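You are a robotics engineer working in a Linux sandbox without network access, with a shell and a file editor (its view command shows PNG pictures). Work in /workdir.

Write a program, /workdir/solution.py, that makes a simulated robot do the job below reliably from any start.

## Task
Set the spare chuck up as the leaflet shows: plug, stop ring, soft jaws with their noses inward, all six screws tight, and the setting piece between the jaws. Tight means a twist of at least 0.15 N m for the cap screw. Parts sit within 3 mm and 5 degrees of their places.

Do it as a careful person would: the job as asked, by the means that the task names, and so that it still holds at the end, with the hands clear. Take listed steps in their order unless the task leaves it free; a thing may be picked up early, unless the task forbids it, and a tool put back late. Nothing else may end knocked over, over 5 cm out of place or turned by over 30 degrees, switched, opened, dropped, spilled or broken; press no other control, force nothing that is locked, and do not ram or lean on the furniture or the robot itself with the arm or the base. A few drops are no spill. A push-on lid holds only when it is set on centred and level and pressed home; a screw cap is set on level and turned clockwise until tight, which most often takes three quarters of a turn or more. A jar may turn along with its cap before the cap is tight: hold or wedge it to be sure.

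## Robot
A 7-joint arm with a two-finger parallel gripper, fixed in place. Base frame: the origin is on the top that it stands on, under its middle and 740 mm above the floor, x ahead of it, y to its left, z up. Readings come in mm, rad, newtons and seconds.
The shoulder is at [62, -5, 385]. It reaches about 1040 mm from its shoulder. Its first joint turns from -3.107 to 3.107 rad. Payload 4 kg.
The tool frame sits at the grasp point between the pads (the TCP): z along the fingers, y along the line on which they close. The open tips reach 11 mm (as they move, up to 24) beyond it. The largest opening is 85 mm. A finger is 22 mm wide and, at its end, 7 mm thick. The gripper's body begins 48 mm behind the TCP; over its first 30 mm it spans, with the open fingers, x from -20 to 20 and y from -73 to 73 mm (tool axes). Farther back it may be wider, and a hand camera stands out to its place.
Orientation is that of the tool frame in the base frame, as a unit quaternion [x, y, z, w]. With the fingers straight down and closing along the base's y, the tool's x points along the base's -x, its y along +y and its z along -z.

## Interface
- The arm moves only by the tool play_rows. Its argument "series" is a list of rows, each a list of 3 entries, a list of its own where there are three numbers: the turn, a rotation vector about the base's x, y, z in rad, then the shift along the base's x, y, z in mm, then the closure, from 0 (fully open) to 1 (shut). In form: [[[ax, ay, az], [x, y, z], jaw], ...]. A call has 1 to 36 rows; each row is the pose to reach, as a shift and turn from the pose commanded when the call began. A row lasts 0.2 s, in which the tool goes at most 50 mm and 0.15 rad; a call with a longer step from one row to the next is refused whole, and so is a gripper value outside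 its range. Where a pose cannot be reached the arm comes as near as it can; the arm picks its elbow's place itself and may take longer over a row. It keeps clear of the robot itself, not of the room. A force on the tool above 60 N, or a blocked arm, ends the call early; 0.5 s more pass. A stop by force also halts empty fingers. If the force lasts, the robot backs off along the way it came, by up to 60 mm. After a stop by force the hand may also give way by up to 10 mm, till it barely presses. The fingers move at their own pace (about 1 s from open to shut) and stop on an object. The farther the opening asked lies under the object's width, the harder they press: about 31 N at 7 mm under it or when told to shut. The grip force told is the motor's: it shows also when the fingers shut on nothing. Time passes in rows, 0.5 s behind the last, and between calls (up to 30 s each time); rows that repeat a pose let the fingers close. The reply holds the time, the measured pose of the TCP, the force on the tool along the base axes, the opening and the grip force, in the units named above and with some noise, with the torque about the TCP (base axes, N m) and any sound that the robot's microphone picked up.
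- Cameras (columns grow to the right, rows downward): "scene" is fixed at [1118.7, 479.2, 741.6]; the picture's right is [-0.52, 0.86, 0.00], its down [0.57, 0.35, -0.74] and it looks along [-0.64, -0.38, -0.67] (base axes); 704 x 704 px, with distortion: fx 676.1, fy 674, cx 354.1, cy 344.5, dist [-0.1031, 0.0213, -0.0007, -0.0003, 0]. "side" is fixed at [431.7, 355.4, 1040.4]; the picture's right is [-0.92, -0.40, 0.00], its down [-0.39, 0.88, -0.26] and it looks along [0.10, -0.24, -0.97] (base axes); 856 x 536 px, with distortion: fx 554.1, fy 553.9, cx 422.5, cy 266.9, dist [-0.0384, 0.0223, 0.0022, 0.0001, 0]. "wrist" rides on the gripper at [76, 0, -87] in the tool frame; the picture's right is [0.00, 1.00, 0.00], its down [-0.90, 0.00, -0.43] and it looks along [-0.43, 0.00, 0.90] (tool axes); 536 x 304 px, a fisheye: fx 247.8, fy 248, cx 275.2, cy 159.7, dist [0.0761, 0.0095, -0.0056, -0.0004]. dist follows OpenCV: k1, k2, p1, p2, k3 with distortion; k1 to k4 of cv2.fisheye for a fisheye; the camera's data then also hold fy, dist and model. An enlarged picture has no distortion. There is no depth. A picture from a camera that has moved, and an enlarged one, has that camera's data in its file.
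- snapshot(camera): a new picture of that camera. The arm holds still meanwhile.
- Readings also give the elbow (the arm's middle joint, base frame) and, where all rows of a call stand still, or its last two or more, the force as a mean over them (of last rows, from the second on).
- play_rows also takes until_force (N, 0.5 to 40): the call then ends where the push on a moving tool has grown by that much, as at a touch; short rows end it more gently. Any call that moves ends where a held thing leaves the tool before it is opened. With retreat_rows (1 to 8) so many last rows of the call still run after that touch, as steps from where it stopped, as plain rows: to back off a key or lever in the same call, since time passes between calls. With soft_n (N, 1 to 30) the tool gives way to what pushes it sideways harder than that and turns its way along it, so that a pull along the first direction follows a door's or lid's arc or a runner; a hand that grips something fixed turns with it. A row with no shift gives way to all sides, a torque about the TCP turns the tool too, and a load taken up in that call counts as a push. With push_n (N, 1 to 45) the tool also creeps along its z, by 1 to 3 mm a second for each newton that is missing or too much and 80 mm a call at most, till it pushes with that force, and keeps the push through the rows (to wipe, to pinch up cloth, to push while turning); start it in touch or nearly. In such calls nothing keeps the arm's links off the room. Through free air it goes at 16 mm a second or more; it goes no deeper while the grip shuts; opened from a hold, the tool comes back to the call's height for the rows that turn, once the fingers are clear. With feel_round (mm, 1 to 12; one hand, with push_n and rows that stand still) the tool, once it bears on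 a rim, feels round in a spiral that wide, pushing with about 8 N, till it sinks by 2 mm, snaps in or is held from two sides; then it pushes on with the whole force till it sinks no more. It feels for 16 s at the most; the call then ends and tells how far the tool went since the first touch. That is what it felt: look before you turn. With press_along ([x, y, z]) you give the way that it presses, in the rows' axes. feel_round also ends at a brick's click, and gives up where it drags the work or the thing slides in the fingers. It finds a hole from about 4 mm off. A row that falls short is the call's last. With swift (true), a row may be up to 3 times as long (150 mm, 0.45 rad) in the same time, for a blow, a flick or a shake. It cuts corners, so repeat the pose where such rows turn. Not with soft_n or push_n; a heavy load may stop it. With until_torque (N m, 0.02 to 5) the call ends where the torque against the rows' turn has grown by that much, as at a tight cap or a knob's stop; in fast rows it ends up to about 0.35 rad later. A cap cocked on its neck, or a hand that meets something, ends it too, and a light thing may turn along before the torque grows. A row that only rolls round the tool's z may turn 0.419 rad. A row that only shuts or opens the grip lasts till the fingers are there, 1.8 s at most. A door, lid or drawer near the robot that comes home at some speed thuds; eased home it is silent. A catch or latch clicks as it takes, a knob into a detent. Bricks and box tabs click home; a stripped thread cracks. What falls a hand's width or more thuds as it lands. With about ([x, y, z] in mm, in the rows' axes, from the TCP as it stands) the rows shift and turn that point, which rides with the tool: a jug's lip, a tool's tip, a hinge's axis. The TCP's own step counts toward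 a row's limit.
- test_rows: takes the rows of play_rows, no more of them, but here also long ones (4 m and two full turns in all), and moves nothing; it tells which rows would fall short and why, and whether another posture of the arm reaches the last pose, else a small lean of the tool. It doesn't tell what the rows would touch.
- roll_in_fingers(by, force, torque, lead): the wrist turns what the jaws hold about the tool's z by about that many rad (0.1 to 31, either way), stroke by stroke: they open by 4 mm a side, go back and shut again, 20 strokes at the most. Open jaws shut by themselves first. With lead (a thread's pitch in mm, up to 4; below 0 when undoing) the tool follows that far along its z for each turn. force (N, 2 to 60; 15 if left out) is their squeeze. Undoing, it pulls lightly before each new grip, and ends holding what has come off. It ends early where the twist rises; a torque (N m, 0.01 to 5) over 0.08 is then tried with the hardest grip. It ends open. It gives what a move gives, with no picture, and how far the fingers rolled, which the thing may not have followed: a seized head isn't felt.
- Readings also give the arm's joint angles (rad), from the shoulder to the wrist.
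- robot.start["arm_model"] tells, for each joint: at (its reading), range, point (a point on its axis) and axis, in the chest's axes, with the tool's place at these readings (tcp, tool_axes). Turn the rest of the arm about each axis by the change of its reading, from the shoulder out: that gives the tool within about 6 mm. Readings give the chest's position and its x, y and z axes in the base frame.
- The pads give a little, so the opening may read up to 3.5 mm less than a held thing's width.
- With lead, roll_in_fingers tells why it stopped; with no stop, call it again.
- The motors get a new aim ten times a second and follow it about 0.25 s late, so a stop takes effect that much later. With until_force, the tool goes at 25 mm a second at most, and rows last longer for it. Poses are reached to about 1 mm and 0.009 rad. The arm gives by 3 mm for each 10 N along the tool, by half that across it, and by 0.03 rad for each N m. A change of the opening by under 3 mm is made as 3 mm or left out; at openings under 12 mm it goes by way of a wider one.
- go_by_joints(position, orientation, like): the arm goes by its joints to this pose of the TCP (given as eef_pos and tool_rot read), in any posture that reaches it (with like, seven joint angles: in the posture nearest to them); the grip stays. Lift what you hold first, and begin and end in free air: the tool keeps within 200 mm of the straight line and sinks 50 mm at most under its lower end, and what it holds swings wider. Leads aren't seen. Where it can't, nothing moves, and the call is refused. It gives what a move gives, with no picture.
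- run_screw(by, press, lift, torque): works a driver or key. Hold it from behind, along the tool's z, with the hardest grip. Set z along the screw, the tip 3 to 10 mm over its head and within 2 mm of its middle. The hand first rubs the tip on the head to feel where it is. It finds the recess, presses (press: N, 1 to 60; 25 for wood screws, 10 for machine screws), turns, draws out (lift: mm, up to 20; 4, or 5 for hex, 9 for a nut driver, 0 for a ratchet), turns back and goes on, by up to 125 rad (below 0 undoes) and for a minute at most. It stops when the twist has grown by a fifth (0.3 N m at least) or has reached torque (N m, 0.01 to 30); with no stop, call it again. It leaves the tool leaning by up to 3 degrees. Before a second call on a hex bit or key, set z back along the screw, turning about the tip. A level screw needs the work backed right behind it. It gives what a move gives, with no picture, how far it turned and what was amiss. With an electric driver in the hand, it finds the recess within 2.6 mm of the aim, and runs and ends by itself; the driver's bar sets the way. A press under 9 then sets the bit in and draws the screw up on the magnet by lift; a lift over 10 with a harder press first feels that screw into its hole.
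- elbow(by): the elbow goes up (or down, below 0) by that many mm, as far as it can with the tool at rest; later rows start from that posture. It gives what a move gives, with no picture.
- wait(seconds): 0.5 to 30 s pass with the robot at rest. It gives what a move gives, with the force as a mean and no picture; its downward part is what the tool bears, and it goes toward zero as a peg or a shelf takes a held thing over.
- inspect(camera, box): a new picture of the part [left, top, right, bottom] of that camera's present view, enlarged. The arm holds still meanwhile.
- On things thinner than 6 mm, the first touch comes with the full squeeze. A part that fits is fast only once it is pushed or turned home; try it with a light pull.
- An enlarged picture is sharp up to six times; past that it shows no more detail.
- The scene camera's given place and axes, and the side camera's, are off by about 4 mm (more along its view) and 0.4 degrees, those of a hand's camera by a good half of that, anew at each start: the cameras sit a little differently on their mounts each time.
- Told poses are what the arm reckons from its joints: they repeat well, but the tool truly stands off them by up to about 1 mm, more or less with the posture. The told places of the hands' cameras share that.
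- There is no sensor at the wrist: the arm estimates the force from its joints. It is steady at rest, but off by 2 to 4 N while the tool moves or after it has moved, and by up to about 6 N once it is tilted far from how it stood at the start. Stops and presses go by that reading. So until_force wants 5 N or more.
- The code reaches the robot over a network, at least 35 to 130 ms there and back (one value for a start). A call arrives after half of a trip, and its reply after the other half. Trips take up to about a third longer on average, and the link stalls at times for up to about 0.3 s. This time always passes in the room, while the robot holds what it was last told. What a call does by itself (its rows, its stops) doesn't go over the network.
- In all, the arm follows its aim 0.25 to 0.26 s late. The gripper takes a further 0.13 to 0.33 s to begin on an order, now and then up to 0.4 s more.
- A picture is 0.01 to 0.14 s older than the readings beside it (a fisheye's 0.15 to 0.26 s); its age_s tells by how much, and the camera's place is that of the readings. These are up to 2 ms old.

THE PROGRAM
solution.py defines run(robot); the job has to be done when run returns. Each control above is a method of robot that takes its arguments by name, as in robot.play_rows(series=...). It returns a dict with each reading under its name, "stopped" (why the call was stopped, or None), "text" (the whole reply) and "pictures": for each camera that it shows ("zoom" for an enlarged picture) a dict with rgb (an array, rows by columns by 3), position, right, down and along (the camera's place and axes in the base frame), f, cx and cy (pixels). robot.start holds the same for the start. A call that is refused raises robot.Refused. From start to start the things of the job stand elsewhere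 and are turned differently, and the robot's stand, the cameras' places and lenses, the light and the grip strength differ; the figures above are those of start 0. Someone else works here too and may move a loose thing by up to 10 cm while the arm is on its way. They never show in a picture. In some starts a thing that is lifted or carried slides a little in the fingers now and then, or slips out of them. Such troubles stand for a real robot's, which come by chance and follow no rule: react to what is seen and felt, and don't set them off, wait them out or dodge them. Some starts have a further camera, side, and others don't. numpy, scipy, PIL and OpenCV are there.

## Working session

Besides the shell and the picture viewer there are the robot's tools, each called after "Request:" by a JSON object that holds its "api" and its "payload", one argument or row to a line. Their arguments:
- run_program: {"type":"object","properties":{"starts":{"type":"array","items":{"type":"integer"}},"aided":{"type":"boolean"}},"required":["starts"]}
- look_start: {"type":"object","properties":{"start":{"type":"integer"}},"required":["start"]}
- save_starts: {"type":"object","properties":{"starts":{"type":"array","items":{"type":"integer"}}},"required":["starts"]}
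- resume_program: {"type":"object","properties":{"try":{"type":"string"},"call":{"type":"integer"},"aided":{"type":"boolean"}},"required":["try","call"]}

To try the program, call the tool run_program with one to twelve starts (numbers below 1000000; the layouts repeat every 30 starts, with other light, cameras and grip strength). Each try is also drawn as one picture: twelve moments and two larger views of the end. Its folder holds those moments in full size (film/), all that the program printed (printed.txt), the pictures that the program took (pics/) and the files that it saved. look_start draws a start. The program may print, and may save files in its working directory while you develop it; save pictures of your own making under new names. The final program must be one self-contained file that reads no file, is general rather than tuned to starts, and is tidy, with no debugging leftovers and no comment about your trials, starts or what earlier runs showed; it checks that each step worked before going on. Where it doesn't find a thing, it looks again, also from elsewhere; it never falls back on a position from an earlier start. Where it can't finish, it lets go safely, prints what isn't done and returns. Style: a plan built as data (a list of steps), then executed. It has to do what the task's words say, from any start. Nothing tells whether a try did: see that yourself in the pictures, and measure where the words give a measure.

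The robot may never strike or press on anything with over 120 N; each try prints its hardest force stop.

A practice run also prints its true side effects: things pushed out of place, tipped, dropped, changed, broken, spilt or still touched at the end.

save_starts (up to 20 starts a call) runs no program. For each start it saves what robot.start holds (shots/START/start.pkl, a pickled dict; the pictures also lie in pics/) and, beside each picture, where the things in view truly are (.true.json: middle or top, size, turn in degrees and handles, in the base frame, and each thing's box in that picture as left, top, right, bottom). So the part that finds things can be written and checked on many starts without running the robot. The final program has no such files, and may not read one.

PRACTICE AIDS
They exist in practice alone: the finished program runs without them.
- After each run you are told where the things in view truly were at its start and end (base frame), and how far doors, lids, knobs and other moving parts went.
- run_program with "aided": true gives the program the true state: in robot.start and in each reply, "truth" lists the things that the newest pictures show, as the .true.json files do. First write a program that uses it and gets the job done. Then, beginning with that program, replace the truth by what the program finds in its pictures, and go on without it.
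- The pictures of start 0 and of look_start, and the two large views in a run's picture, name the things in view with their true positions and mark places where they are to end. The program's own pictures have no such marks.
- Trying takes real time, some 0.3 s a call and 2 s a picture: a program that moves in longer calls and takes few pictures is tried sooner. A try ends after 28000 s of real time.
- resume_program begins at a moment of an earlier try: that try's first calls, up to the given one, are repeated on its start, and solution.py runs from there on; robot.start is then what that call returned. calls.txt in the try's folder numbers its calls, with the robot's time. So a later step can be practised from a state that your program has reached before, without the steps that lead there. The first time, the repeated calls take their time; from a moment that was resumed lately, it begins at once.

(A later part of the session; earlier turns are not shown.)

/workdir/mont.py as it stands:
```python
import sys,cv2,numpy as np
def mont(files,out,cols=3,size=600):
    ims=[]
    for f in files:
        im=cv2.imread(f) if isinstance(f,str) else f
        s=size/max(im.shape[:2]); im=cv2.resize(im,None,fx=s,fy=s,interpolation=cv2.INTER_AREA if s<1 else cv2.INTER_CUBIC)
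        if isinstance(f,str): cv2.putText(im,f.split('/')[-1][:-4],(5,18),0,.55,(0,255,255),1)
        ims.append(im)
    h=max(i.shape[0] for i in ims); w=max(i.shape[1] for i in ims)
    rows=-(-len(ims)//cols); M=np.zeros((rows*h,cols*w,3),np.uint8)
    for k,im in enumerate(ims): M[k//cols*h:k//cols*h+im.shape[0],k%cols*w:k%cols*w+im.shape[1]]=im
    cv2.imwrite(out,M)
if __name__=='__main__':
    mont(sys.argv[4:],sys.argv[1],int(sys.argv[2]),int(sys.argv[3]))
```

```bash
cd /workdir && sed -n '/== take the key/,$p' runs/015_start1/printed.txt | cut -c1-175 | head -60; grep -v '^    #' runs/015_start1/printed.txt | grep -v colour | cut -c1-170 | head -64
```

```text
== take the key  (call 200, t 306, wall 351)
    #201 t308.7 go_b [304.  -49.4 169.4] yaw-179 tilt-0 e[0.4 0.6 0.1] F[2.1, -0.1, -0.5] Mz0.03 w20.4 q3,7[-0.   0.2]  
    #202 t309.9 play1 [303.8 -49.4 169.3] yaw-179 tilt-0 e[ 0.2  0.6 -0. ] F[2.1, 0.0, -0.6] Mz0.03 w32.5 q3,7[-0.   0.2]  
  o039 examine KEY q0.51 at [314.1  -49.67   6.  ] rv[-0.   0.   0.5] d[10.49  0.31 -0.  ] dr[-0.   0.  -0.7]
     colour 0.86
    #204 t313.2 play11 [313.6 -49.6 124.3] yaw-179 tilt-0 e[-0.5  0.1 -0. ] F[1.7, -0.7, 1.3] Mz-0.02 w32.5 q3,7[0.  0.2]  
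    #205 t314.6 play1 [313.5 -49.6 124.3] yaw-179 tilt-0 e[-0.6  0.1 -0. ] F[1.7, -0.6, 1.2] Mz-0.01 w18.0 q3,7[0.  0.2]  
    #206 t316.1 play4 [314.3 -49.  173.1] yaw-179 tilt-0 e[0.2 0.7 0.8] F[0.9, 0.6, -1.3] Mz-0.08 w18.0 q3,7[-0.   0.2]  
    #207 t320.5 go_b [520.3  -9.2 252.7] yaw-242 tilt-0 e[-0.1  0.3 -0.6] F[0.8, -0.4, -1.2] Mz0.02 w18.0 q3,7[ 0. -1.]  
    #208 t321.6 wait [520.6  -9.2 253.4] yaw-242 tilt-0 e[0.2 0.3 0.1] F[0.6, -1.6, -1.6] Mz-0.04 w18.0 q3,7[ 0. -1.]  
  o040 sight_key KEY q0.80 at [524.01 -15.34 131.64] rv[  0.1   0.2 -61.6] d[ 7.18 -0.05  3.46] dr[-0.1 -0.4 -0.2]
    #210 t331.7 go_b [520.4  -9.2 252.9] yaw-61 tilt0 e[ 0.   0.3 -0.4] F[1.2, -0.7, -0.5] Mz0.03 w18.0 q3,7[0.  2.1]  
    #211 t332.8 wait [520.3  -9.1 252.9] yaw-61 tilt0 e[-0.1  0.4 -0.4] F[1.3, -1.0, -1.0] Mz0.00 w18.0 q3,7[0.  2.1]  
  o041 sight_key KEY q0.77 at [517.33  -3.42 131.12] rv[  0.   -0.  118.4] d[6.49 0.04 3.46] dr[0.1 0.1 0.2]
== tighten screw 1  (call 212, t 333, wall 374)
    #213 t340.1 go_b [553.4  13.5 251.2] yaw-178 tilt0 e[0.3 0.  0.2] F[0.6, 0.7, -1.1] Mz-0.02 w18.0 q3,7[0. 0.]  
    #214 t341.1 play2 [553.1  13.6 235.9] yaw-178 tilt0 e[-0.   0.1 -0.1] F[0.5, 0.1, -2.0] Mz0.06 w18.0 q3,7[0. 0.]  
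    #215 t342.5 play4 [553.6  13.3 225.1] yaw-178 tilt0 e[ 0.5 -0.2 -0.5] F[1.5, -1.2, -1.2] Mz-0.01 w18.0 q3,7[0. 0.]  
  tap head [560.1   13.67 111.26] yaw 2 depth 7.9
    #216 t346.9 play19 [566.   17.2 225. ] yaw32 tilt-0 e[-0.  -0.1  0.4] F[1.5, -0.7, -0.1] Mz-0.06 w18.0 q3,7[ 0.7 -2.2]  
    #217 t352.2 play15 [566.2  16.8 232.7] yaw-28 tilt-0 e[ 0.2 -0.5 -0.3] F[1.6, 1.7, -0.8] Mz-0.03 w18.0 q3,7[-1.3  1.8]  
    #218 t353.4 play3 [566.6  10.8 232.6] yaw-23 tilt-0 e[ 0.1 -0.2  0.2] F[1.1, 0.1, -0.3] Mz-0.08 w18.0 q3,7[-1.3  2. ]  
    #219 t354.9 play4 [566.7  10.8 224.3] yaw-23 tilt-0 e[ 0.2 -0.2  2.3] F[1.3, -0.6, 4.0] Mz-0.06 w18.0 q3,7[-1.3  1.9]  
  tap head [560.1   13.67 107.65] yaw 158 depth 5.1
    #220 t362.7 play36 [565.   18.9 223.5] yaw44 tilt-0 e[-0.1  0.4  0.2] F[3.2, -1.1, -0.7] Mz0.00 w18.0 q3,7[-0.1 -2.5]  
    #221 t368.5 play15 [564.7  18.8 231.7] yaw-16 tilt-0 e[-0.4  0.3  0. ] F[1.4, -0.9, -1.6] Mz-0.11 w18.0 q3,7[-1.5  2. ]  
    #222 t369.7 play3 [567.2  12.7 231.3] yaw-10 tilt-0 e[0.2 0.3 0.4] F[0.9, 0.6, -1.3] Mz-0.03 w18.0 q3,7[-1.5  2.1]  
    #223 t371.4 play4 [567.   12.  223.4] yaw-10 tilt-0 e[ 0.  -0.4  2.9] F[1.7, -0.5, 0.5] Mz-0.03 w18.0 q3,7[-1.5  2.1] stopped in row 4: the force on the tool changed by as
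  tap head [560.1   13.67 106.16] yaw 170 depth 4.5
    #224 t379.2 play36 [564.1  19.2 222.5] yaw56 tilt-0 e[ 0.1 -0.2  0.1] F[1.8, 0.1, -1.0] Mz-0.12 w18.0 q3,7[-0.5 -2.5]  
    #225 t385.0 play15 [563.9  19.1 230.9] yaw-5 tilt0 e[-0.1 -0.3  0.1] F[1.5, -0.4, 0.0] Mz0.03 w18.0 q3,7[-1.5  2.1]  
    #226 t386.3 play3 [567.4  13.8 230.7] yaw1 tilt-0 e[ 0.3 -0.1  0.8] F[1.2, 0.0, 2.0] Mz-0.07 w18.0 q3,7[-1.6  2.3]  
    #227 t387.4 play4 [567.3  13.8 230.7] yaw1 tilt-0 e[ 0.2 -0.1 11.2] F[2.0, -0.6, 0.9] Mz-0.05 w18.0 q3,7[-1.6  2.3] stopped in row 3: the force on the tool changed by as m
  tap head [560.1   13.67 105.15] yaw 182 depth -3.8
    #228 t388.3 play1 [567.3  13.8 230.7] yaw1 tilt0 e[ 0.2 -0.1  0.8] F[1.8, -0.6, 2.5] Mz-0.05 w18.0 q3,7[-1.6  2.3]  
    #229 t389.4 play3 [566.8  14.8 230.9] yaw12 tilt0 e[-0.1 -0.3  1. ] F[1.2, 1.2, 1.7] Mz-0.12 w18.0 q3,7[-1.6  2.4]  
    #230 t390.7 play4 [566.7  14.9 230.9] yaw12 tilt-0 e[-0.2 -0.2 11.4] F[0.3, 0.2, -0.5] Mz-0.12 w18.0 q3,7[-1.6  2.4] stopped in row 3: the force on the tool changed by as 
  tap head [560.1   13.67 105.15] yaw 192 depth -4.0
    #231 t391.6 play1 [566.8  14.9 230.9] yaw12 tilt0 e[-0.1 -0.2  1. ] F[0.3, 0.1, 0.9] Mz-0.11 w18.0 q3,7[-1.6  2.4]  
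    #232 t393.2 play5 [567.2  12.6 230.6] yaw-9 tilt-0 e[ 0.2 -0.1  0.7] F[0.9, -0.4, 1.6] Mz-0.07 w18.0 q3,7[-1.5  2.1]  
    #233 t394.4 play4 [567.1  12.5 230.6] yaw-8 tilt-0 e[ 0.1 -0.2 11.1] F[0.8, -0.1, -0.3] Mz-0.10 w18.0 q3,7[-1.5  2.1] stopped in row 3: the force on the tool changed by as
  tap head [560.1   13.67 105.15] yaw 172 depth -3.7
    #234 t395.2 play1 [567.2  12.6 230.6] yaw-8 tilt-0 e[ 0.2 -0.1  0.7] F[0.9, -0.1, 1.3] Mz-0.07 w18.0 q3,7[-1.5  2.1]  
    #235 t397.2 play7 [566.9  15.9 230.6] yaw21 tilt-0 e[ 0.3 -0.3  0.7] F[1.6, -0.5, 2.0] Mz0.04 w18.0 q3,7[-1.6  2.6]  
    #236 t398.4 play4 [567.1  15.9 230.6] yaw21 tilt-0 e[ 0.5 -0.3 11.1] F[1.2, -0.8, 0.6] Mz0.05 w18.0 q3,7[-1.6  2.6] stopped in row 3: the force on the tool changed by as m
  tap head [560.1   13.67 105.15] yaw 202 depth -3.7
    #237 t399.2 play1 [567.   16.1 230.6] yaw21 tilt-0 e[ 0.4 -0.1  0.7] F[1.0, -0.9, 1.8] Mz0.04 w18.0 q3,7[-1.6  2.6]  
    #238 t401.4 play8 [566.6  11.3 230.3] yaw-19 tilt-0 e[-0.1 -0.2  0.4] F[1.1, 0.1, 3.8] Mz0.00 w18.0 q3,7[-1.5  1.9]  
    #239 t402.7 play4 [566.3  11.4 230.3] yaw-18 tilt-0 e[-0.4 -0.1 10.8] F[0.5, -0.6, 1.6] Mz-0.02 w18.0 q3,7[-1.5  1.9] stopped in row 3: the force on the tool changed by as
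  tap head [560.1   13.67 105.15] yaw 162 depth -3.4
    #240 t403.4 play1 [566.4  11.5 230.3] yaw-18 tilt-0 e[-0.3  0.   0.4] F[0.6, -0.7, 1.3] Mz0.00 w18.0 q3,7[-1.5  1.9]  
    #241 t406.1 play10 [565.8  17.7 230.3] yaw31 tilt0 e[-0.2  0.4  0.4] F[2.0, -1.4, -0.6] Mz-0.04 w18.0 q3,7[-1.6  2.8]  
    #242 t407.2 play4 [565.9  17.7 230.2] yaw31 tilt0 e[-0.1  0.4 10.7] F[2.3, -0.4, -0.1] Mz-0.01 w18.0 q3,7[-1.6  2.8] stopped in row 2: the force on the tool changed by as 
  tap head [560.1   13.67 105.15] yaw 212 depth -3.3
    #243 t408.0 play1 [565.9  17.7 230.2] yaw31 tilt0 e[-0.1  0.4  0.3] F[2.4, -0.3, -0.1] Mz-0.01 w18.0 q3,7[-1.6  2.8]  
    #244 t409.8 play6 [567.2  13.9 230.4] yaw7 tilt-0 e[ 0.2 -0.6  0.5] F[2.6, -0.5, -0.7] Mz0.01 w18.0 q3,7[-1.5  2.4]  
    #245 t410.9 play4 [567.3  14.  230.4] yaw7 tilt-0 e[ 0.3 -0.5 10.9] F[1.9, -0.6, 0.0] Mz0.03 w18.0 q3,7[-1.5  2.4] stopped in row 3: the force on the tool changed by as mu
  tap head [560.1   13.67 105.15] yaw 187 depth -3.5
    #246 t411.8 play1 [567.2  14.1 230.4] yaw7 tilt-0 e[ 0.2 -0.4  0.5] F[2.1, -0.5, -0.2] Mz0.03 w18.0 q3,7[-1.5  2.4]  
    #247 t413.0 play3 [566.5  13.2 230.4] yaw-3 tilt-0 e[-0.6 -0.1  0.5] F[0.6, -0.4, -0.5] Mz-0.12 w18.0 q3,7[-1.5  2.2]  
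== find and measure the chuck  (call 0, t 0, wall 0)
  o001 survey CHUCK q0.55 at [520.09 -10.09  -0.  ] rv[-0.   0.  30.5] d[-2.55  3.81 -0.  ] dr[-0.   0.  30.5]
  chuck [520.31  -9.6   -0.  ] rv[-0.   0.  30.2] mount [ 75.38   1.29 -89.32] rv[-19.7 -19.8  88.5] q0.78
  o002 survey CHUCK q0.59 at [524.01 -13.3   -0.  ] rv[ 0.  -0.  31.2] d[ 3.67 -3.69 -0.  ] dr[ 0. -0.  1.]
  o003 survey CHUCK q0.72 at [519.97  -6.74   0.  ] rv[-0. -0. 30.] d[-0.35  2.87  0.  ] dr[-0.  -0.  -0.3]
  o004 survey PLATE q0.79 at [519.06  -9.88  -0.  ] rv[ 0.  -0.   0.5] d[-1.06  0.19 -0.  ] dr[ 0.  -0.   0.5]
  scan 3.3s ['key [324. -49.] 0.80', 'key [304. -50.] 0.42', 'stop ring [ 785. -104.] 0.53', 'soft jaw [718. 103.] 0.81', 'soft jaw [677.  12.] 0.66', 'soft jaw [ 703. -1
== put the plug in the bore  (call 12, t 23, wall 30)
  o005 examine PLUG q0.83 at [873.98  65.57   0.  ] rv[-0.   0.  34.7] d[ 1.32 -2.44  0.  ] dr[-0.   0.  -1.7]
  o006 check_hold PLUG q0.77 at [520.31  -9.5   82.05] rv[  -0.8    0.1 -134.6] d[-0.31  0.04 -0.27] dr[-0.2 -0.5  0.1]
Trying to put the plug in the bore: the plug does not go into its place.
== put the plug in the bore  (call 37, t 73, wall 79)
  o007 check_hold PLUG q0.75 at [523.64  -9.45  82.86] rv[  12.    -4.7 -134.3] d[ 0.36 -0.03 -0.82] dr[-0.1 10.4  0. ]
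  o008 fit_part PLUG q0.76 at [520.77  -9.57  54.77] rv[   0.4    0.  -134.9] d[ 0.36 -0.07  0.77] dr[ 0.1 -0.3 -0.1]
== put the stop ring on the plug  (call 57, t 96, wall 114)
  o009 examine RING q0.96 at [ 784.03 -105.61    0.  ] rv[-0.  -0.   3.4] d[-1.1  -2.02  0.  ] dr[-0.  -0.   1.1]
  o010 check_hold RING q0.88 at [520.55  -9.55  96.36] rv[ -0.1  -0.  -14.8] d[ 0.53 -0.07 -0.28] dr[-0.2  0.4 -0. ]
  o011 fit_part RING q0.92 at [520.14  -9.49  69.97] rv[ -0.   -0.1 -14.1] d[-0.23  0.04 -0.03] dr[ 0.  -0.2  0.7]
== set soft jaw 1, nose inward  (call 71, t 116, wall 139)
  o012 examine JAW q0.79 at [718.29 101.91  -0.  ] rv[ 0.  -0.  28.6] d[ 0.3  -1.39 -0.  ] dr[ 0. -0.  0.]
  o013 check_hold JAW q0.90 at [569.71  19.45  92.84] rv[ 0.  -0.2 30. ] d[-0.51 -0.03  0.8 ] dr[0.1 0.2 0.1]
  o014 fit_part JAW q0.63 at [572.4   21.11  80.03] rv[ 0.5  0.4 30.5] d[2.05 1.31 1.08] dr[0.5 0.4 0.3]
== set soft jaw 2, nose inward  (call 85, t 136, wall 164)
  o015 examine JAW q0.73 at [676.41  10.98  -0.  ] rv[ -0.    0.  166.6] d[-0.2  -0.83 -0.  ] dr[-0.  -0.  -0.2]
  o016 check_hold JAW q0.93 at [469.81  19.34  89.76] rv[  0.1   0.4 150.3] d[-0.41 -0.03  4.27] dr[-0.1  0.2 -0. ]
  o017 fit_part JAW q0.92 at [470.14  19.32  78.47] rv[ -1.    0.5 150.2] d[-0.01  0.17 -0.53] dr[-0.5 -0.7 -0. ]
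== set soft jaw 3, nose inward  (call 100, t 158, wall 187)
  o018 examine JAW q0.63 at [ 701.58 -115.02   -0.  ] rv[-0.   0.  -4.8] d[-1.86 -1.85 -0.  ] dr[-0.  0.  0.]
  o019 check_hold JAW q0.90 at [520.83 -67.55  93.15] rv[ -0.4  -0.3 -89.8] d[-0.08 -0.04  0.78] dr[-0.1  0.4  0.2]
  o020 fit_part JAW q0.93 at [519.96 -66.89  78.35] rv[ -0.7  -0.1 -89.7] d[-0.55  0.75 -0.7 ] dr[-0.5  0.4  0. ]
== put in screw 1  (call 115, t 184, wall 217)
  o021 examine SCREW q0.57 at [272.71  97.28   6.  ] rv[-0.  0. -1.] d[-1.84  0.41  0.  ] dr[-0.   0.  -1.3]
  o022 check_hold SCREW q0.75 at [559.85  13.85 121.05] rv[ -0.3   1.8 -14.7] d[ 0.83 -0.06 -1.68] dr[ 0.1 -1.6 -0. ]
  o023 fit_part SCREW q0.65 at [559.67  13.51  79.09] rv[ -0.1   0.6 -14.9] d[-0.23 -0.15  0.83] dr[ 0.   0.6 -0.1]
== put in screw 2  (call 130, t 207, wall 247)
  o024 examine SCREW q0.67 at [273.   133.35   6.  ] rv[-0.  -0.   0.7] d[-1.39  0.47  0.  ] dr[-0.  -0.   0.5]
  o025 check_hold SCREW q0.66 at [584.09  27.55 120.58] rv[0.1 1.5 0.5] d[ 0.24 -0.09 -1.91] dr[ 0.1 -1.4  0. ]
  o026 fit_part SCREW q0.64 at [583.86  27.56  78.97] rv[0.1 0.5 0.5] d[-0.27 -0.22  0.73] dr[0.1 0.5 0.2]
== put in screw 3  (call 144, t 229, wall 271)
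  o027 examine SCREW q0.74 at [305.15  97.58   6.  ] rv[-0.  -0.   1.3] d[-1.4   0.56  0.  ] dr[-0.  -0.   1.1]
  o028 check_hold SCREW q0.77 at [479.77  13.21 121.11] rv[-0.1  1.8  0.5] d[ 0.36  0.12 -2.23] dr[-0.2 -1.5 -0. ]
  o029 fit_part SCREW q0.68 at [479.97  13.49  79.07] rv[0.1 0.6 0.4] d[-0.29  0.15  0.78] dr[0.1 0.5 0.2]
== put in screw 4  (call 158, t 248, wall 293)
  o030 examine SCREW q0.68 at [304.97 133.38   6.  ] rv[-0.  0.  1.] d[-1.41  0.36  0.  ] dr[-0.   0.   0.7]
  o031 check_hold SCREW q0.66 at [456.43  27.61 120.5 ] rv[0.1 1.1 0.4] d[ 0.62 -0.08 -1.53] dr[-0.  -1.1  0. ]
  o032 fit_part SCREW q0.63 at [455.81  27.61  78.94] rv[-0.   0.6  0.4] d[-0.13  0.4   0.65] dr[0.  0.5 0.1]
== put in screw 5  (call 172, t 267, wall 314)
  o033 examine SCREW q0.66 at [337.    97.29   6.  ] rv[-0.  -0.   1.8] d[-1.55  0.13  0.  ] dr[-0.  -0.   1.5]
  o034 check_hold SCREW q0.66 at [521.15 -55.19 120.74] rv[-0.   1.5  0.3] d[ 0.72 -0.15 -1.37] dr[ 0.2 -1.2  0. ]
  o035 fit_part SCREW q0.66 at [520.   -55.5   78.95] rv[0.1 0.5 0.1] d[-0.4  -0.03  0.61] dr[ 0.2  0.5 -0.2]
== put in screw 6  (call 186, t 286, wall 333)
  o036 examine SCREW q0.68 at [337.   133.39   6.  ] rv[-0.  -0.   0.9] d[-1.38  0.23  0.  ] dr[-0.  -0.   0.7]
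  o037 check_hold SCREW q0.68 at [521.1  -83.2  120.94] rv[  0.6   1.2 -14.7] d[ 0.53 -0.18 -1.36] dr[ 0.4 -1.   0. ]
  o038 fit_part SCREW q0.60 at [520.12 -83.1   79.01] rv[  0.1   0.5 -14.7] d[-0.42  0.36  0.64] dr[0.2 0.4 0. ]
== take the key  (call 200, t 306, wall 351)
  o039 examine KEY q0.51 at [314.1  -49.67   6.  ] rv[-0.   0.   0.5] d[10.49  0.31 -0.  ] dr[-0.   0.  -0.7]
  o040 sight_key KEY q0.80 at [524.01 -15.34 131.64] rv[  0.1   0.2 -61.6] d[ 7.18 -0.05  3.46] dr[-0.1 -0.4 -0.2]
  o041 sight_key KEY q0.77 at [517.33  -3.42 131.12] rv[  0.   -0.  118.4] d[6.49 0.04 3.46] dr[0.1 0.1 0.2]
== tighten screw 1  (call 212, t 333, wall 374)
  tap head [560.1   13.67 111.26] yaw 2 depth 7.9
  tap head [560.1   13.67 107.65] yaw 158 depth 5.1
  tap head [560.1   13.67 106.16] yaw 170 depth 4.5
  tap head [560.1   13.67 105.15] yaw 182 depth -3.8
  tap head [560.1   13.67 105.15] yaw 192 depth -4.0
```

```bash
cd /workdir && sed -n '/== take the key/,/== tighten screw 2/p' runs/015_start2/printed.txt | cut -c1-165;  sed -n '/== tighten screw 2/,$p' runs/015_start2/printed.txt | grep -E 'tap|==|torque|Trying' | cut -c1-150
```

```text
== take the key  (call 169, t 275, wall 324)
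    #170 t278.0 go_b [298.7 157.3 169.6] yaw-134 tilt-0 e[-0.2  0.1  0.3] F[-0.3, -0.5, 0.4] Mz0.00 w19.9 q3,7[-0.   0.2]  
    #171 t279.2 play1 [298.7 157.3 169.6] yaw-134 tilt-0 e[-0.2  0.1  0.3] F[0.1, -0.1, -0.2] Mz-0.17 w31.9 q3,7[-0.   0.2]  
  o038 examine KEY q0.52 at [297.91 155.86   6.  ] rv[ 0.  -0.  44.6] d[-1.08 -1.37 -0.  ] dr[ 0.  -0.  -1.4]
     colour 1.00
    #173 t282.2 play10 [297.8 156.1 124.6] yaw-135 tilt0 e[-0.1  0.2  0.3] F[0.6, -0.7, -1.4] Mz0.16 w31.9 q3,7[-0.   0.2]  
    #174 t283.6 play1 [297.7 156.  124.5] yaw-135 tilt0 e[-0.2  0.1  0.2] F[0.5, -0.7, -1.4] Mz0.16 w18.1 q3,7[-0.   0.2]  
    #175 t285.1 play4 [297.1 155.8 172.9] yaw-135 tilt-0 e[-0.8 -0.1  0.6] F[0.0, 0.5, -1.6] Mz0.01 w18.1 q3,7[-0.   0.2]  
    #176 t285.9 play1 [297.8 155.5 178.2] yaw-135 tilt0 e[-0.1 -0.4 -0.1] F[0.9, -0.1, -1.9] Mz-0.11 w18.1 q3,7[-0.   0.2]  
    #177 t289.7 go_b [410.5 325.4 253.5] yaw-185 tilt0 e[-0.1  0.1  0.2] F[0.5, -0.9, -1.6] Mz0.10 w18.1 q3,7[ 0.  -0.8]  
    #178 t290.8 wait [410.5 325.2 253.6] yaw-185 tilt0 e[-0.1 -0.1  0.3] F[0.5, -0.8, -1.6] Mz0.11 w18.1 q3,7[ 0.  -0.8]  
  o039 sight_key KEY q0.77 at [410.31 324.94 133.3 ] rv[-0.1  0.3 -4.7] d[0.24 0.02 1.99] dr[-0.  -0.2 -0.3]
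    #180 t301.0 go_b [411.  325.4 253.5] yaw-5 tilt-0 e[0.4 0.1 0.2] F[-0.3, -0.3, -1.8] Mz-0.11 w18.1 q3,7[0.  2.3]  
    #181 t302.1 wait [410.9 325.3 253.2] yaw-5 tilt-0 e[ 0.3  0.  -0.1] F[-0.4, -0.3, -1.8] Mz-0.11 w18.1 q3,7[0.  2.3]  
  o040 sight_key KEY q0.79 at [410.92 325.51 132.93] rv[  0.9  -0.2 174.8] d[-0.7  -0.03  1.97] dr[-0.   0.4 -0.1]
== tighten screw 1  (call 182, t 302, wall 348)
    #183 t310.1 go_b [422.6 369.7 249.1] yaw-134 tilt0 e[-0.3 -0.3 -0.6] F[-1.2, -0.1, -2.2] Mz0.14 w18.1 q3,7[-0.  0.]  
    #184 t311.1 play2 [423.  369.9 234.6] yaw-134 tilt0 e[ 0.1 -0.1 -0.1] F[-0.8, -0.8, -0.8] Mz-0.02 w18.1 q3,7[-0.  0.]  
    #185 t312.8 play4 [423.3 369.9 229.1] yaw-134 tilt0 e[ 0.4 -0.1  4.8] F[0.5, -0.3, -0.4] Mz-0.02 w18.1 q3,7[-0.  0.] stopped in row 4: the force on the tool chan
  tap head [422.64 369.69 111.37] yaw 46 depth 2.6
    #186 t313.7 play1 [422.9 369.5 234.3] yaw-134 tilt0 e[-0.  -0.5 -0.4] F[0.1, -0.4, -2.0] Mz-0.13 w18.1 q3,7[-0.  0.]  
    #187 t314.9 play3 [422.7 369.7 234.1] yaw-124 tilt0 e[-0.2 -0.3 -0.6] F[-0.9, 0.3, -2.9] Mz-0.08 w18.1 q3,7[-0.1  0.1]  
    #188 t316.5 play4 [423.4 369.9 228.8] yaw-124 tilt0 e[ 0.5 -0.1  4.5] F[0.6, -1.2, -1.2] Mz0.25 w18.1 q3,7[-0.1  0.1] stopped in row 4: the force on the tool cha
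  tap head [422.64 369.69 111.37] yaw 56 depth 2.9
    #189 t320.9 play19 [422.8 369.5 228.4] yaw86 tilt0 e[0.2 0.2 0.1] F[-0.2, 0.0, -2.7] Mz0.09 w18.1 q3,7[ 0.6 -2.1]  
    #190 t326.4 play15 [422.6 369.2 237.1] yaw25 tilt0 e[-0.  -0.1  0.4] F[-0.2, -0.8, -3.5] Mz0.05 w18.1 q3,7[-1.2  2.1]  
    #191 t327.6 play3 [422.4 369.8 235.6] yaw31 tilt0 e[ 0.1  0.3 -0.2] F[0.5, -1.2, -1.2] Mz0.09 w18.1 q3,7[-1.2  2.2]  
    #192 t329.1 play4 [422.6 369.3 225.1] yaw31 tilt0 e[ 0.3 -0.2 -0.3] F[0.8, 0.1, -2.0] Mz0.12 w18.1 q3,7[-1.2  2.2]  
  tap head [422.64 369.69 112.52] yaw 212 depth 7.7
    #193 t336.9 play36 [422.9 369.4 224.3] yaw-262 tilt0 e[0.2 0.1 0.2] F[-0.3, 1.1, -0.7] Mz0.12 w18.1 q3,7[-0.  -2.2]  
    #194 t342.5 play15 [423.  368.8 232.2] yaw37 tilt0 e[ 0.3 -0.5 -0.3] F[1.3, 0.7, -2.1] Mz0.24 w18.1 q3,7[-1.3  2.2]  
    #195 t343.8 play3 [422.7 368.9 231.3] yaw44 tilt-0 e[ 0.3 -0.5 -0.4] F[-1.0, 0.4, -1.1] Mz0.03 w18.1 q3,7[-1.4  2.3]  
    #196 t345.6 play4 [422.3 369.7 224. ] yaw44 tilt-0 e[-0.1  0.3  2.7] F[-0.8, -1.0, 0.2] Mz0.10 w18.1 q3,7[-1.3  2.3] stopped in row 4: the force on the tool chan
  tap head [422.64 369.69 108.42] yaw 224 depth 4.7
    #197 t353.5 play36 [422.6 369.3 223.5] yaw-250 tilt0 e[-0.2 -0.   0.5] F[0.4, -0.9, -1.5] Mz0.02 w18.1 q3,7[-0.2 -2.1]  
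    #198 t359.3 play15 [423.2 369.5 231.6] yaw49 tilt0 e[0.4 0.2 0.2] F[-0.7, 0.3, -1.4] Mz0.05 w18.1 q3,7[-1.4  2.4]  
    #199 t360.5 play3 [422.5 369.5 230.7] yaw55 tilt-0 e[ 0.1  0.1 -0.2] F[-0.8, -0.9, 0.3] Mz0.12 w18.1 q3,7[-1.5  2.5]  
    #200 t361.9 play4 [422.6 369.3 223.2] yaw55 tilt0 e[ 0.2 -0.1  2.7] F[-1.3, -1.7, 4.5] Mz0.18 w18.1 q3,7[-1.4  2.5]  
  tap head [422.64 369.69 107.62] yaw 236 depth 4.7
    #201 t369.8 play36 [422.6 369.5 222.3] yaw-238 tilt0 e[-0.2  0.1  0.1] F[-0.8, -1.5, -2.9] Mz0.12 w18.1 q3,7[-0.4 -2. ]  
    #202 t375.6 play15 [423.  369.3 230.8] yaw61 tilt0 e[ 0.2 -0.1  0.2] F[-0.5, -1.6, -1.1] Mz0.11 w18.1 q3,7[-1.5  2.6]  
    #203 t376.8 play3 [423.1 369.1 229.6] yaw68 tilt0 e[ 0.6 -0.2 -0.1] F[0.3, -1.5, -1.0] Mz0.24 w18.1 q3,7[-1.6  2.7]  
    #204 t378.2 play4 [422.8 369.7 222.2] yaw68 tilt0 e[0.3 0.4 2.9] F[-1.8, -1.0, 3.0] Mz0.15 w18.1 q3,7[-1.5  2.7]  
  tap head [422.64 369.69 106.42] yaw 248 depth 4.5
    #205 t386.1 play36 [422.7 369.3 221.1] yaw-226 tilt0 e[-0.2 -0.1 -0.1] F[1.2, -0.2, -2.1] Mz0.22 w18.1 q3,7[-0.6 -2. ]  
    #206 t392.0 play15 [422.8 369.7 229.3] yaw73 tilt0 e[-0.1  0.3 -0.3] F[-0.5, 1.0, -2.0] Mz0.20 w18.1 q3,7[-1.6  2.7]  
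    #207 t393.2 play3 [423.1 369.6 228.2] yaw80 tilt-0 e[ 0.5  0.3 -0.3] F[-0.3, 0.7, -1.4] Mz0.06 w18.1 q3,7[-1.6  2.8]  
    #208 t395.1 play4 [422.7 369.3 220.9] yaw80 tilt0 e[ 0.1 -0.   2.8] F[-0.5, 1.1, -0.5] Mz0.26 w18.1 q3,7[-1.6  2.8] stopped in row 4: the force on the tool chang
  tap head [422.64 369.69 105.22] yaw 260 depth 4.6
    #209 t403.0 play36 [422.5 370.  220.1] yaw-214 tilt-0 e[-0.5  0.5  0.2] F[-1.1, -0.7, -1.6] Mz-0.02 w18.1 q3,7[-0.8 -1.9]  
    #210 t409.0 play15 [423.3 369.1 228.8] yaw86 tilt-0 e[ 0.3 -0.4  0.5] F[-1.4, 0.0, -1.4] Mz0.00 w18.1 q3,7[-1.7  2.9]  
    #211 t410.3 play3 [422.3 369.2 228.1] yaw-269 tilt0 e[-0.3 -0.1  0.6] F[-0.3, 0.5, -0.5] Mz0.19 w18.1 q3,7[-1.7  3. ]  
    #212 t411.7 play4 [422.7 369.6 220.1] yaw-269 tilt0 e[0.1 0.3 3. ] F[-0.7, 0.1, 3.7] Mz0.13 w18.1 q3,7[-1.7  3. ]  
  tap head [422.64 369.69 104.22] yaw 272 depth 4.4
    #213 t415.8 play36 [422.5 369.8 219.7] yaw-39 tilt0 e[-0.5  0.3  0.6] F[-0.3, 0.3, -1.5] Mz0.08 w18.1 q3,7[-1.4  0.8] stopped in row 18: the torque grew by the a
    #214 t417.0 play3 [422.5 369.4 245. ] yaw-39 tilt0 e[ 0.  -0.4  0.3] F[0.7, -0.6, -1.8] Mz-0.10 w18.1 q3,7[-1.5  0.9]  
== tighten screw 2  (call 214, t 417, wall 448)
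== tighten screw 2  (call 214, t 417, wall 448)
  tap head [429.97 396.72 111.42] yaw 47 depth 2.4
  tap head [429.97 396.72 111.42] yaw 57 depth 2.6
  tap head [429.97 396.72 111.42] yaw 37 depth 2.4
  tap head [429.97 396.72 111.42] yaw 67 depth 2.8
  tap head [429.97 396.72 111.42] yaw 27 depth 2.7
  tap head [429.97 396.72 111.42] yaw 77 depth 6.1
  tap head [429.97 396.72 109.22] yaw 233 depth 4.7
  tap head [429.97 396.72 108.12] yaw 245 depth 4.6
  tap head [429.97 396.72 107.22] yaw 257 depth 4.6
  tap head [429.97 396.72 106.02] yaw 269 depth 4.6
  tap head [429.97 396.72 105.12] yaw 281 depth 1.2
  tap head [429.97 396.72 105.12] yaw 291 depth 1.1
  tap head [429.97 396.72 105.12] yaw 271 depth 0.9
  tap head [429.97 396.72 105.12] yaw 301 depth 0.7
  tap head [429.97 396.72 105.12] yaw 261 depth -0.2
  tap head [429.97 396.72 105.12] yaw 311 depth 1.2
  tap head [429.97 396.72 105.12] yaw 286 depth 0.8
  tap head [429.97 396.72 105.12] yaw 276 depth 0.2
  tap head [429.97 396.72 105.12] yaw 296 depth -0.4
  tap head [429.97 396.72 105.12] yaw 266 depth 1.1
  tap head [429.97 396.72 105.12] yaw 306 depth 1.3
  tap head [429.97 396.72 105.12] yaw 256 depth 4.7
  tap head [429.97 396.72 104.12] yaw 268 depth 4.5
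    #292 t590.4 play36 [429.2 396.4 219.9] yaw18 tilt0 e[-1.1 -0.1  1. ] F[1.1, 0.4, -0.9] Mz0.17 w18.1 q3,7[-1.6  1.8] stopped in row 6: the torque g
== tighten screw 3  (call 293, t 592, wall 579)
  tap head [366.14 313.52 111.22] yaw 46 depth 2.1
  tap head [366.14 313.52 111.22] yaw 56 depth 2.3
  tap head [366.14 313.52 111.22] yaw 36 depth 2.4
  tap head [366.14 313.52 111.22] yaw 66 depth 2.5
  tap head [366.14 313.52 111.22] yaw 26 depth 2.4
  tap head [366.14 313.52 111.22] yaw 76 depth 6.1
  tap head [366.14 313.52 109.22] yaw 232 depth 4.9
  tap head [366.14 313.52 108.22] yaw 244 depth 4.7
  tap head [366.14 313.52 107.22] yaw 256 depth 4.7
  tap head [366.14 313.52 106.02] yaw 268 depth 4.7
  tap head [366.14 313.52 105.02] yaw 280 depth 4.5
  tap head [366.14 313.52 104.12] yaw 292 depth 4.5
    #338 t720.4 play36 [365.  312.9 219.9] yaw86 tilt0 e[-1.5 -0.6  1. ] F[-0.4, 0.0, -0.3] Mz0.14 w18.1 q3,7[-1.8  2.7] stopped in row 4: the torque 
== tighten screw 4  (call 339, t 722, wall 666)
  tap head [339.07 306.35 111.17] yaw 48 depth 2.2
  tap head [339.07 306.35 111.17] yaw 58 depth 2.3
  tap head [339.07 306.35 111.17] yaw 38 depth 2.4
  tap head [339.07 306.35 111.17] yaw 68 depth 2.4
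  tap head [339.07 306.35 111.17] yaw 28 depth 2.5
  tap head [339.07 306.35 111.17] yaw 78 depth 5.9
  tap head [339.07 306.35 109.22] yaw 234 depth 4.8
  tap head [339.07 306.35 108.22] yaw 246 depth 4.6
  tap head [339.07 306.35 107.32] yaw 258 depth 4.7
  tap head [339.07 306.35 106.32] yaw 270 depth 4.7
  tap head [339.07 306.35 105.32] yaw 282 depth 4.6
  tap head [339.07 306.35 104.12] yaw 294 depth 4.6
    #384 t852.5 play36 [338.9 305.8 219.8] yaw-270 tilt0 e[-0.5 -0.5  1. ] F[0.3, -0.4, 0.1] Mz0.18 w18.1 q3,7[-1.8  2.7] stopped in row 4: the torque
== tighten screw 5  (call 385, t 854, wall 754)
  tap head [443.04 292.67 111.31] yaw 38 depth 2.2
  tap head [443.04 292.67 111.31] yaw 48 depth 1.9
  tap head [443.04 292.67 111.31] yaw 28 depth 2.3
  tap head [443.04 292.67 111.31] yaw 58 depth 2.1
  tap head [443.04 292.67 111.31] yaw 18 depth 5.9
  tap head [443.04 292.67 109.32] yaw 174 depth 4.5
  tap head [443.04 292.67 108.32] yaw 186 depth 4.8
  tap head [443.04 292.67 107.32] yaw 198 depth 4.4
  tap head [443.04 292.67 106.32] yaw 210 depth 4.4
  tap head [443.04 292.67 105.42] yaw 222 depth 4.7
  tap head [443.04 292.67 104.52] yaw 234 depth 4.6
    #427 t981.8 play36 [442.8 292.5 220.3] yaw34 tilt0 e[-0.4  0.2  1.1] F[0.4, 0.7, -0.2] Mz0.10 w18.1 q3,7[-1.6  2.1] stopped in row 3: the torque g
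== tighten screw 6  (call 428, t 983, wall 853)
  tap head [462.78 272.82 111.31] yaw 34 depth 2.0
  tap head [462.78 272.82 111.31] yaw 44 depth 2.2
  tap head [462.78 272.82 111.31] yaw 24 depth 2.0
  tap head [462.78 272.82 111.31] yaw 54 depth 2.6
  tap head [462.78 272.82 111.31] yaw 14 depth 2.0
  tap head [462.78 272.82 111.31] yaw 64 depth 5.8
  tap head [462.78 272.82 109.42] yaw 220 depth 4.5
  tap head [462.78 272.82 108.42] yaw 232 depth 4.6
  tap head [462.78 272.82 107.52] yaw 244 depth 4.8
  tap head [462.78 272.82 106.42] yaw 256 depth 4.5
  tap head [462.78 272.82 105.62] yaw 268 depth 4.4
  tap head [462.78 272.82 104.42] yaw 280 depth 0.7
  tap head [462.78 272.82 104.42] yaw 290 depth -0.4
  tap head [462.78 272.82 104.42] yaw 270 depth -0.5
  tap head [462.78 272.82 104.42] yaw 300 depth -0.4
  tap head [462.78 272.82 104.42] yaw 260 depth 0.9
  tap head [462.78 272.82 104.42] yaw 310 depth -0.5
  tap head [462.78 272.82 104.42] yaw 285 depth -0.6
  tap head [462.78 272.82 104.42] yaw 275 depth -0.3
  tap head [462.78 272.82 104.42] yaw 295 depth -0.7
  tap head [462.78 272.82 104.42] yaw 265 depth 0.5
  tap head [462.78 272.82 104.42] yaw 305 depth -0.4
  tap head [462.78 272.82 104.42] yaw 255 depth -0.5
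Trying to tighten screw 6: the key does not find the socket.
== tighten screw 6  (call 506, t 1151, wall 986)
  tap head [462.79 272.82 104.43] yaw 34 depth 2.5
  tap head [462.79 272.82 104.43] yaw 44 depth 4.2
    #515 t1169.3 play19 [463.  272.8 221.6] yaw-178 tilt0 e[0.3 0.3 1.6] F[0.3, 0.3, -1.7] Mz0.13 w18.1 q3,7[ 0.1 -0.5] stopped in row 7: the torque g
== put the key back in its stand  (call 516, t 1170, wall 1001)
== put the setting piece between the jaws  (call 523, t 1181, wall 1010)
== take the hand clear  (call 537, t 1202, wall 1027)
```

```bash
cd /workdir && python3 mont.py tmp/a.png 3 520 runs/015_start1/o040*.jpg runs/015_start1/o041*.jpg runs/015_start1/o039*.jpg runs/015_start2/o039*.jpg runs/015_start2/o040*.jpg runs/015_start2/o038*.jpg; sed -n '/== put the plug/,/== put the stop/p' runs/015_start1/printed.txt | cut -c1-140;  sed -n '/== set soft jaw 2/,/== set soft jaw 3/p' runs/015_start1/printed.txt | cut -c1-140
```

```text
== put the plug in the bore  (call 12, t 23, wall 30)
    #13 t33.7 go_b [852.   77.1  85.2] yaw-24 tilt24 e[ 0.6 -0.2 -0.1] F[1.7, -0.4, 0.3] Mz0.08 w85.2 q3,7[-0.   2.4]  
    #14 t35.5 play1 [851.9  76.8  85.2] yaw-24 tilt24 e[ 0.5 -0.5 -0.1] F[1.6, -0.6, 0.2] Mz0.10 w30.0 q3,7[-0.   2.4]  
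  o005 examine PLUG q0.83 at [873.98  65.57   0.  ] rv[-0.   0.  34.7] d[ 1.32 -2.44  0.  ] dr[-0.   0.  -1.7]
     colour 1.00
    #16 t37.1 play3 [851.   70.5  86. ] yaw-10 tilt24 e[-0.2  0.8  0.7] F[1.3, -0.7, 1.6] Mz0.16 w30.0 q3,7[-0.1  2.6]  
    #17 t39.7 play10 [869.6  66.3  44.9] yaw-10 tilt24 e[ 0.4 -0.1  0.7] F[1.8, 0.7, 0.6] Mz0.10 w30.0 q3,7[-0.1  2.6]  
    #18 t41.1 play1 [869.1  66.5  44. ] yaw-10 tilt24 e[-0.1  0.1 -0.2] F[2.4, 0.7, 0.1] Mz0.09 w15.9 q3,7[-0.1  2.6]  
    #19 t42.5 play3 [869.3  65.9  74.5] yaw-10 tilt24 e[ 0.1 -0.5  0.3] F[1.6, -0.2, -1.2] Mz0.01 w15.9 q3,7[-0.1  2.6]  
    #20 t44.1 play4 [823.   75.6 179.4] yaw-10 tilt24 e[-0.2  0.8  0.2] F[2.7, -1.2, -3.1] Mz0.23 w15.9 q3,7[-0.1  2.6]  
    #21 t52.3 go_b [549.2  -9.6 179.9] yaw-180 tilt24 e[ 0.4 -0.1  0.6] F[1.3, 0.6, -2.4] Mz-0.22 w15.9 q3,7[0. 0.]  
    #22 t53.5 play3 [525.6  -9.4 125.9] yaw-180 tilt24 e[ 0.4  0.1 -0.3] F[0.7, -1.1, -2.7] Mz-0.05 w15.9 q3,7[0. 0.]  
  o006 check_hold PLUG q0.77 at [520.31  -9.5   82.05] rv[  -0.8    0.1 -134.6] d[-0.31  0.04 -0.27] dr[-0.2 -0.5  0.1]
    #24 t55.9 play8 [524.1  -9.5 111.4] yaw-180 tilt23 e[-1.   0.1 16. ] F[2.0, -1.1, -0.9] Mz-0.17 w15.9 q3,7[0. 0.] stopped in row 7: the 
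    #25 t56.7 play1 [525.4  -9.4 121. ] yaw-180 tilt23 e[0.3 0.2 0.1] F[2.2, 1.4, -2.0] Mz-0.04 w15.9 q3,7[0. 0.]  
    #26 t58.4 play7 [526.6  -9.2 111.4] yaw-180 tilt24 e[ 0.3  0.4 16. ] F[1.7, -1.4, -2.3] Mz-0.15 w15.9 q3,7[0. 0.] stopped in row 6: the 
    #27 t59.2 play1 [526.3 -10.1 121.8] yaw-180 tilt24 e[-0.  -0.5  0.9] F[1.7, -0.5, -3.5] Mz-0.17 w15.9 q3,7[0. 0.]  
    #28 t61.1 play7 [523.3 -10.  110.2] yaw-180 tilt24 e[-0.6 -0.4 14.8] F[1.4, -0.6, -2.6] Mz-0.22 w15.9 q3,7[0. 0.] stopped in row 6: the 
    #29 t61.9 play1 [523.5  -9.5 120.8] yaw-180 tilt24 e[-0.4  0.1 -0.1] F[1.4, -0.6, -1.9] Mz-0.14 w15.9 q3,7[0. 0.]  
    #30 t63.8 play7 [524.4  -9.8 110.8] yaw-180 tilt24 e[-0.7  0.8 15.4] F[2.1, -0.6, -2.8] Mz-0.13 w15.6 q3,7[0. 0.] stopped in row 6: the 
    #31 t64.6 play1 [525.4 -10.3 120.7] yaw-180 tilt24 e[ 0.3  0.3 -0.2] F[1.3, 0.1, -1.7] Mz-0.16 w15.6 q3,7[0. 0.]  
    #32 t66.4 play7 [524.8  -9.5 110.6] yaw-180 tilt24 e[-0.3 -0.9 15.2] F[0.6, -1.2, -0.6] Mz-0.08 w15.6 q3,7[0. 0.] stopped in row 6: the 
    #33 t67.3 play1 [525.2  -8.7 120.3] yaw-180 tilt24 e[ 0.1 -0.1 -0.6] F[1.0, -0.4, -1.5] Mz-0.26 w15.6 q3,7[0. 0.]  
    #34 t69.0 play7 [527.   -9.5 111.5] yaw-180 tilt24 e[-0.5  0.1 16.1] F[0.5, -0.8, -1.1] Mz-0.11 w15.6 q3,7[0. 0.] stopped in row 6: the 
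    #35 t69.8 play1 [527.1  -9.1 120.9] yaw-180 tilt24 e[-0.4  0.5 -0. ] F[-0.1, -0.7, -1.6] Mz-0.19 w15.6 q3,7[0. 0.]  
    #36 t71.8 play7 [522.3  -9.8 109.6] yaw-180 tilt24 e[-0.4 -0.2 14.2] F[1.1, -1.3, -3.5] Mz-0.13 w15.6 q3,7[0. 0.] stopped in row 7: the 
    #37 t72.6 play1 [522.3  -9.7 120.3] yaw-180 tilt24 e[-0.4 -0.1 -0.6] F[0.7, -0.4, -3.5] Mz-0.13 w15.6 q3,7[0. 0.]  
Trying to put the plug in the bore: the plug does not go into its place.
== put the plug in the bore  (call 37, t 73, wall 79)
    #38 t73.5 play1 [532.3  -9.3 144.3] yaw-180 tilt24 e[-0.4  0.4  0.4] F[2.7, -1.1, -2.6] Mz-0.22 w15.6 q3,7[0. 0.]  
    #39 t74.3 go_b [532.3  -9.3 144.1] yaw-180 tilt24 e[-0.7  0.4  0.2] F[2.5, -1.1, -2.4] Mz-0.20 w15.6 q3,7[0. 0.]  
    #40 t75.3 play2 [525.3  -9.7 125.9] yaw-180 tilt24 e[ 0.2 -0.1 -0. ] F[1.4, -0.3, -2.8] Mz-0.06 w15.6 q3,7[0. 0.]  
  o007 check_hold PLUG q0.75 at [523.64  -9.45  82.86] rv[  12.    -4.7 -134.3] d[ 0.36 -0.03 -0.82] dr[-0.1 10.4  0. ]
    #42 t77.6 play8 [528.7  -9.5 109.9] yaw-180 tilt34 e[-0.8  0.2 16.3] F[0.3, -1.5, -0.3] Mz-0.21 w15.6 q3,7[0. 0.] stopped in row 7: the 
    #43 t78.5 play1 [529.5  -9.3 118.5] yaw-180 tilt34 e[-0.   0.4 -0.6] F[3.0, -0.2, -1.9] Mz-0.25 w15.6 q3,7[0. 0.]  
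    #44 t80.2 play7 [530.2  -9.7 111.4] yaw-180 tilt34 e[-0.5 -0.  17.8] F[2.1, -1.4, -1.9] Mz-0.28 w15.6 q3,7[0. 0.] stopped in row 5: the 
    #45 t81.0 play1 [530.3  -9.5 118.5] yaw-180 tilt34 e[-0.4  0.2 -0.6] F[0.4, 0.5, -3.2] Mz-0.20 w15.6 q3,7[0. 0.]  
    #46 t82.8 play7 [528.1  -9.5 109.4] yaw-180 tilt34 e[-0.2  0.2 15.8] F[1.6, -0.6, -2.1] Mz-0.14 w15.6 q3,7[0. 0.] stopped in row 6: the 
    #47 t83.6 play1 [528.   -9.5 118.9] yaw-180 tilt34 e[-0.3  0.2 -0.2] F[0.2, -0.2, -2.6] Mz-0.17 w15.6 q3,7[0. 0.]  
    #48 t85.3 play7 [528.8 -10.  110.1] yaw-180 tilt34 e[-0.7  0.7 16.5] F[1.6, 1.2, -0.6] Mz-0.18 w15.6 q3,7[0. 0.] stopped in row 6: the f
    #49 t86.1 play1 [529.2 -10.5 118.3] yaw-180 tilt34 e[-0.3  0.2 -0.8] F[1.6, -1.4, -2.2] Mz-0.30 w15.6 q3,7[0. 0.]  
    #50 t87.9 play7 [529.1  -9.5 110. ] yaw-180 tilt34 e[-0.4 -0.8 16.4] F[-1.6, -1.5, -1.2] Mz-0.18 w15.6 q3,7[0. 0.] stopped in row 6: the
    #51 t88.7 play1 [529.3  -8.3 119.1] yaw-180 tilt34 e[-0.2  0.4  0. ] F[2.3, -0.1, -2.2] Mz-0.25 w15.6 q3,7[0. 0.]  
    #52 t90.3 play7 [531.7  -9.6 111.5] yaw-180 tilt34 e[-0.2  0.1 17.9] F[1.4, 0.8, -2.2] Mz-0.06 w15.6 q3,7[0. 0.] stopped in row 5: the f
    #53 t91.1 play1 [532.2  -9.6 119.2] yaw-180 tilt34 e[0.3 0.1 0.1] F[0.8, 0.2, -1.9] Mz-0.18 w15.6 q3,7[0. 0.]  
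    #54 t93.1 play7 [528.3  -9.6  96.1] yaw-180 tilt34 e[1.2 0.1 2.5] F[2.2, 0.0, 4.7] Mz-0.12 w15.6 q3,7[0. 0.]  
    #55 t94.8 play1 [528.2  -9.7  96.1] yaw-180 tilt34 e[ 1.1 -0.   2.5] F[0.5, -0.5, 0.9] Mz-0.11 w23.2 q3,7[0. 0.]  
    #56 t96.0 play3 [527.5 -10.  138.5] yaw-180 tilt34 e[ 0.4 -0.3 -0.1] F[2.0, -1.7, 0.5] Mz-0.26 w23.2 q3,7[0. 0.]  
  o008 fit_part PLUG q0.76 at [520.77  -9.57  54.77] rv[   0.4    0.  -134.9] d[ 0.36 -0.07  0.77] dr[ 0.1 -0.3 -0.1]
== put the stop ring on the plug  (call 57, t 96, wall 114)
== set soft jaw 2, nose inward  (call 85, t 136, wall 164)
    #86 t137.9 play1 [571.7  21.  157.7] yaw-150 tilt0 e[-0.1  0.5 -0.3] F[2.1, -0.1, -0.6] Mz-0.09 w43.6 q3,7[-0.   0.5]  
    #87 t140.8 go_b [675.4  11.6 157.8] yaw-193 tilt0 e[-0.2 -0.5 -0. ] F[1.7, 0.4, -1.4] Mz-0.12 w43.6 q3,7[ 0.  -0.2]  
    #88 t142.2 play4 [675.3  12.   74.4] yaw-193 tilt0 e[-0.3 -0.1 -0.2] F[1.7, -1.0, 0.1] Mz-0.06 w43.6 q3,7[ 0.  -0.2]  
  o015 examine JAW q0.73 at [676.41  10.98  -0.  ] rv[ -0.    0.  166.6] d[-0.2  -0.83 -0.  ] dr[-0.  -0.  -0.2]
     colour 0.97
    #90 t145.3 play10 [675.5  11.5  29.1] yaw-193 tilt0 e[ 0.1  0.3 -0.5] F[2.2, -0.1, 0.1] Mz0.00 w43.6 q3,7[ 0.  -0.2]  
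    #91 t147.1 play1 [675.5  11.4  29.4] yaw-194 tilt0 e[ 0.1  0.2 -0.2] F[1.2, 0.1, -0.2] Mz0.04 w30.0 q3,7[ 0.  -0.2]  
    #92 t148.3 play3 [674.7  10.7  59.6] yaw-194 tilt0 e[-0.7 -0.5  0. ] F[-0.4, -0.4, -1.0] Mz-0.08 w30.0 q3,7[ 0.  -0.2]  
    #93 t149.7 play4 [675.3  11.5 164.5] yaw-194 tilt0 e[-0.1  0.3 -0.1] F[1.0, -0.2, 0.0] Mz-0.18 w30.0 q3,7[ 0.  -0.2]  
    #94 t152.6 go_b [468.7  19.7 164.8] yaw-210 tilt0 e[-0.5 -0.1  0.2] F[2.6, 0.8, -0.1] Mz0.01 w30.0 q3,7[ 0.  -0.6]  
    #95 t153.8 play3 [469.4  19.7 123.6] yaw-210 tilt0 e[ 0.3 -0.1  0. ] F[2.9, 0.5, -1.4] Mz-0.01 w30.0 q3,7[ 0.  -0.6]  
  o016 check_hold JAW q0.93 at [469.81  19.34  89.76] rv[  0.1   0.4 150.3] d[-0.41 -0.03  4.27] dr[-0.1  0.2 -0. ]
    #97 t155.6 play4 [469.1  20.2 112.6] yaw-210 tilt-0 e[-0.4  0.7  2.3] F[-0.7, 0.5, 4.5] Mz0.01 w30.0 q3,7[ 0.  -0.6]  
    #98 t157.2 play1 [469.2  20.2 112.7] yaw-210 tilt0 e[-0.3  0.7  2.4] F[1.6, -0.8, 0.0] Mz0.01 w36.9 q3,7[ 0.  -0.6]  
    #99 t158.4 play3 [469.2  19.1 155.6] yaw-210 tilt0 e[-0.3 -0.4  0.3] F[2.3, 0.1, -0.2] Mz-0.13 w36.9 q3,7[ 0.  -0.6]  
  o017 fit_part JAW q0.92 at [470.14  19.32  78.47] rv[ -1.    0.5 150.2] d[-0.01  0.17 -0.53] dr[-0.5 -0.7 -0. ]
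== set soft jaw 3, nose inward  (call 100, t 158, wall 187)
```

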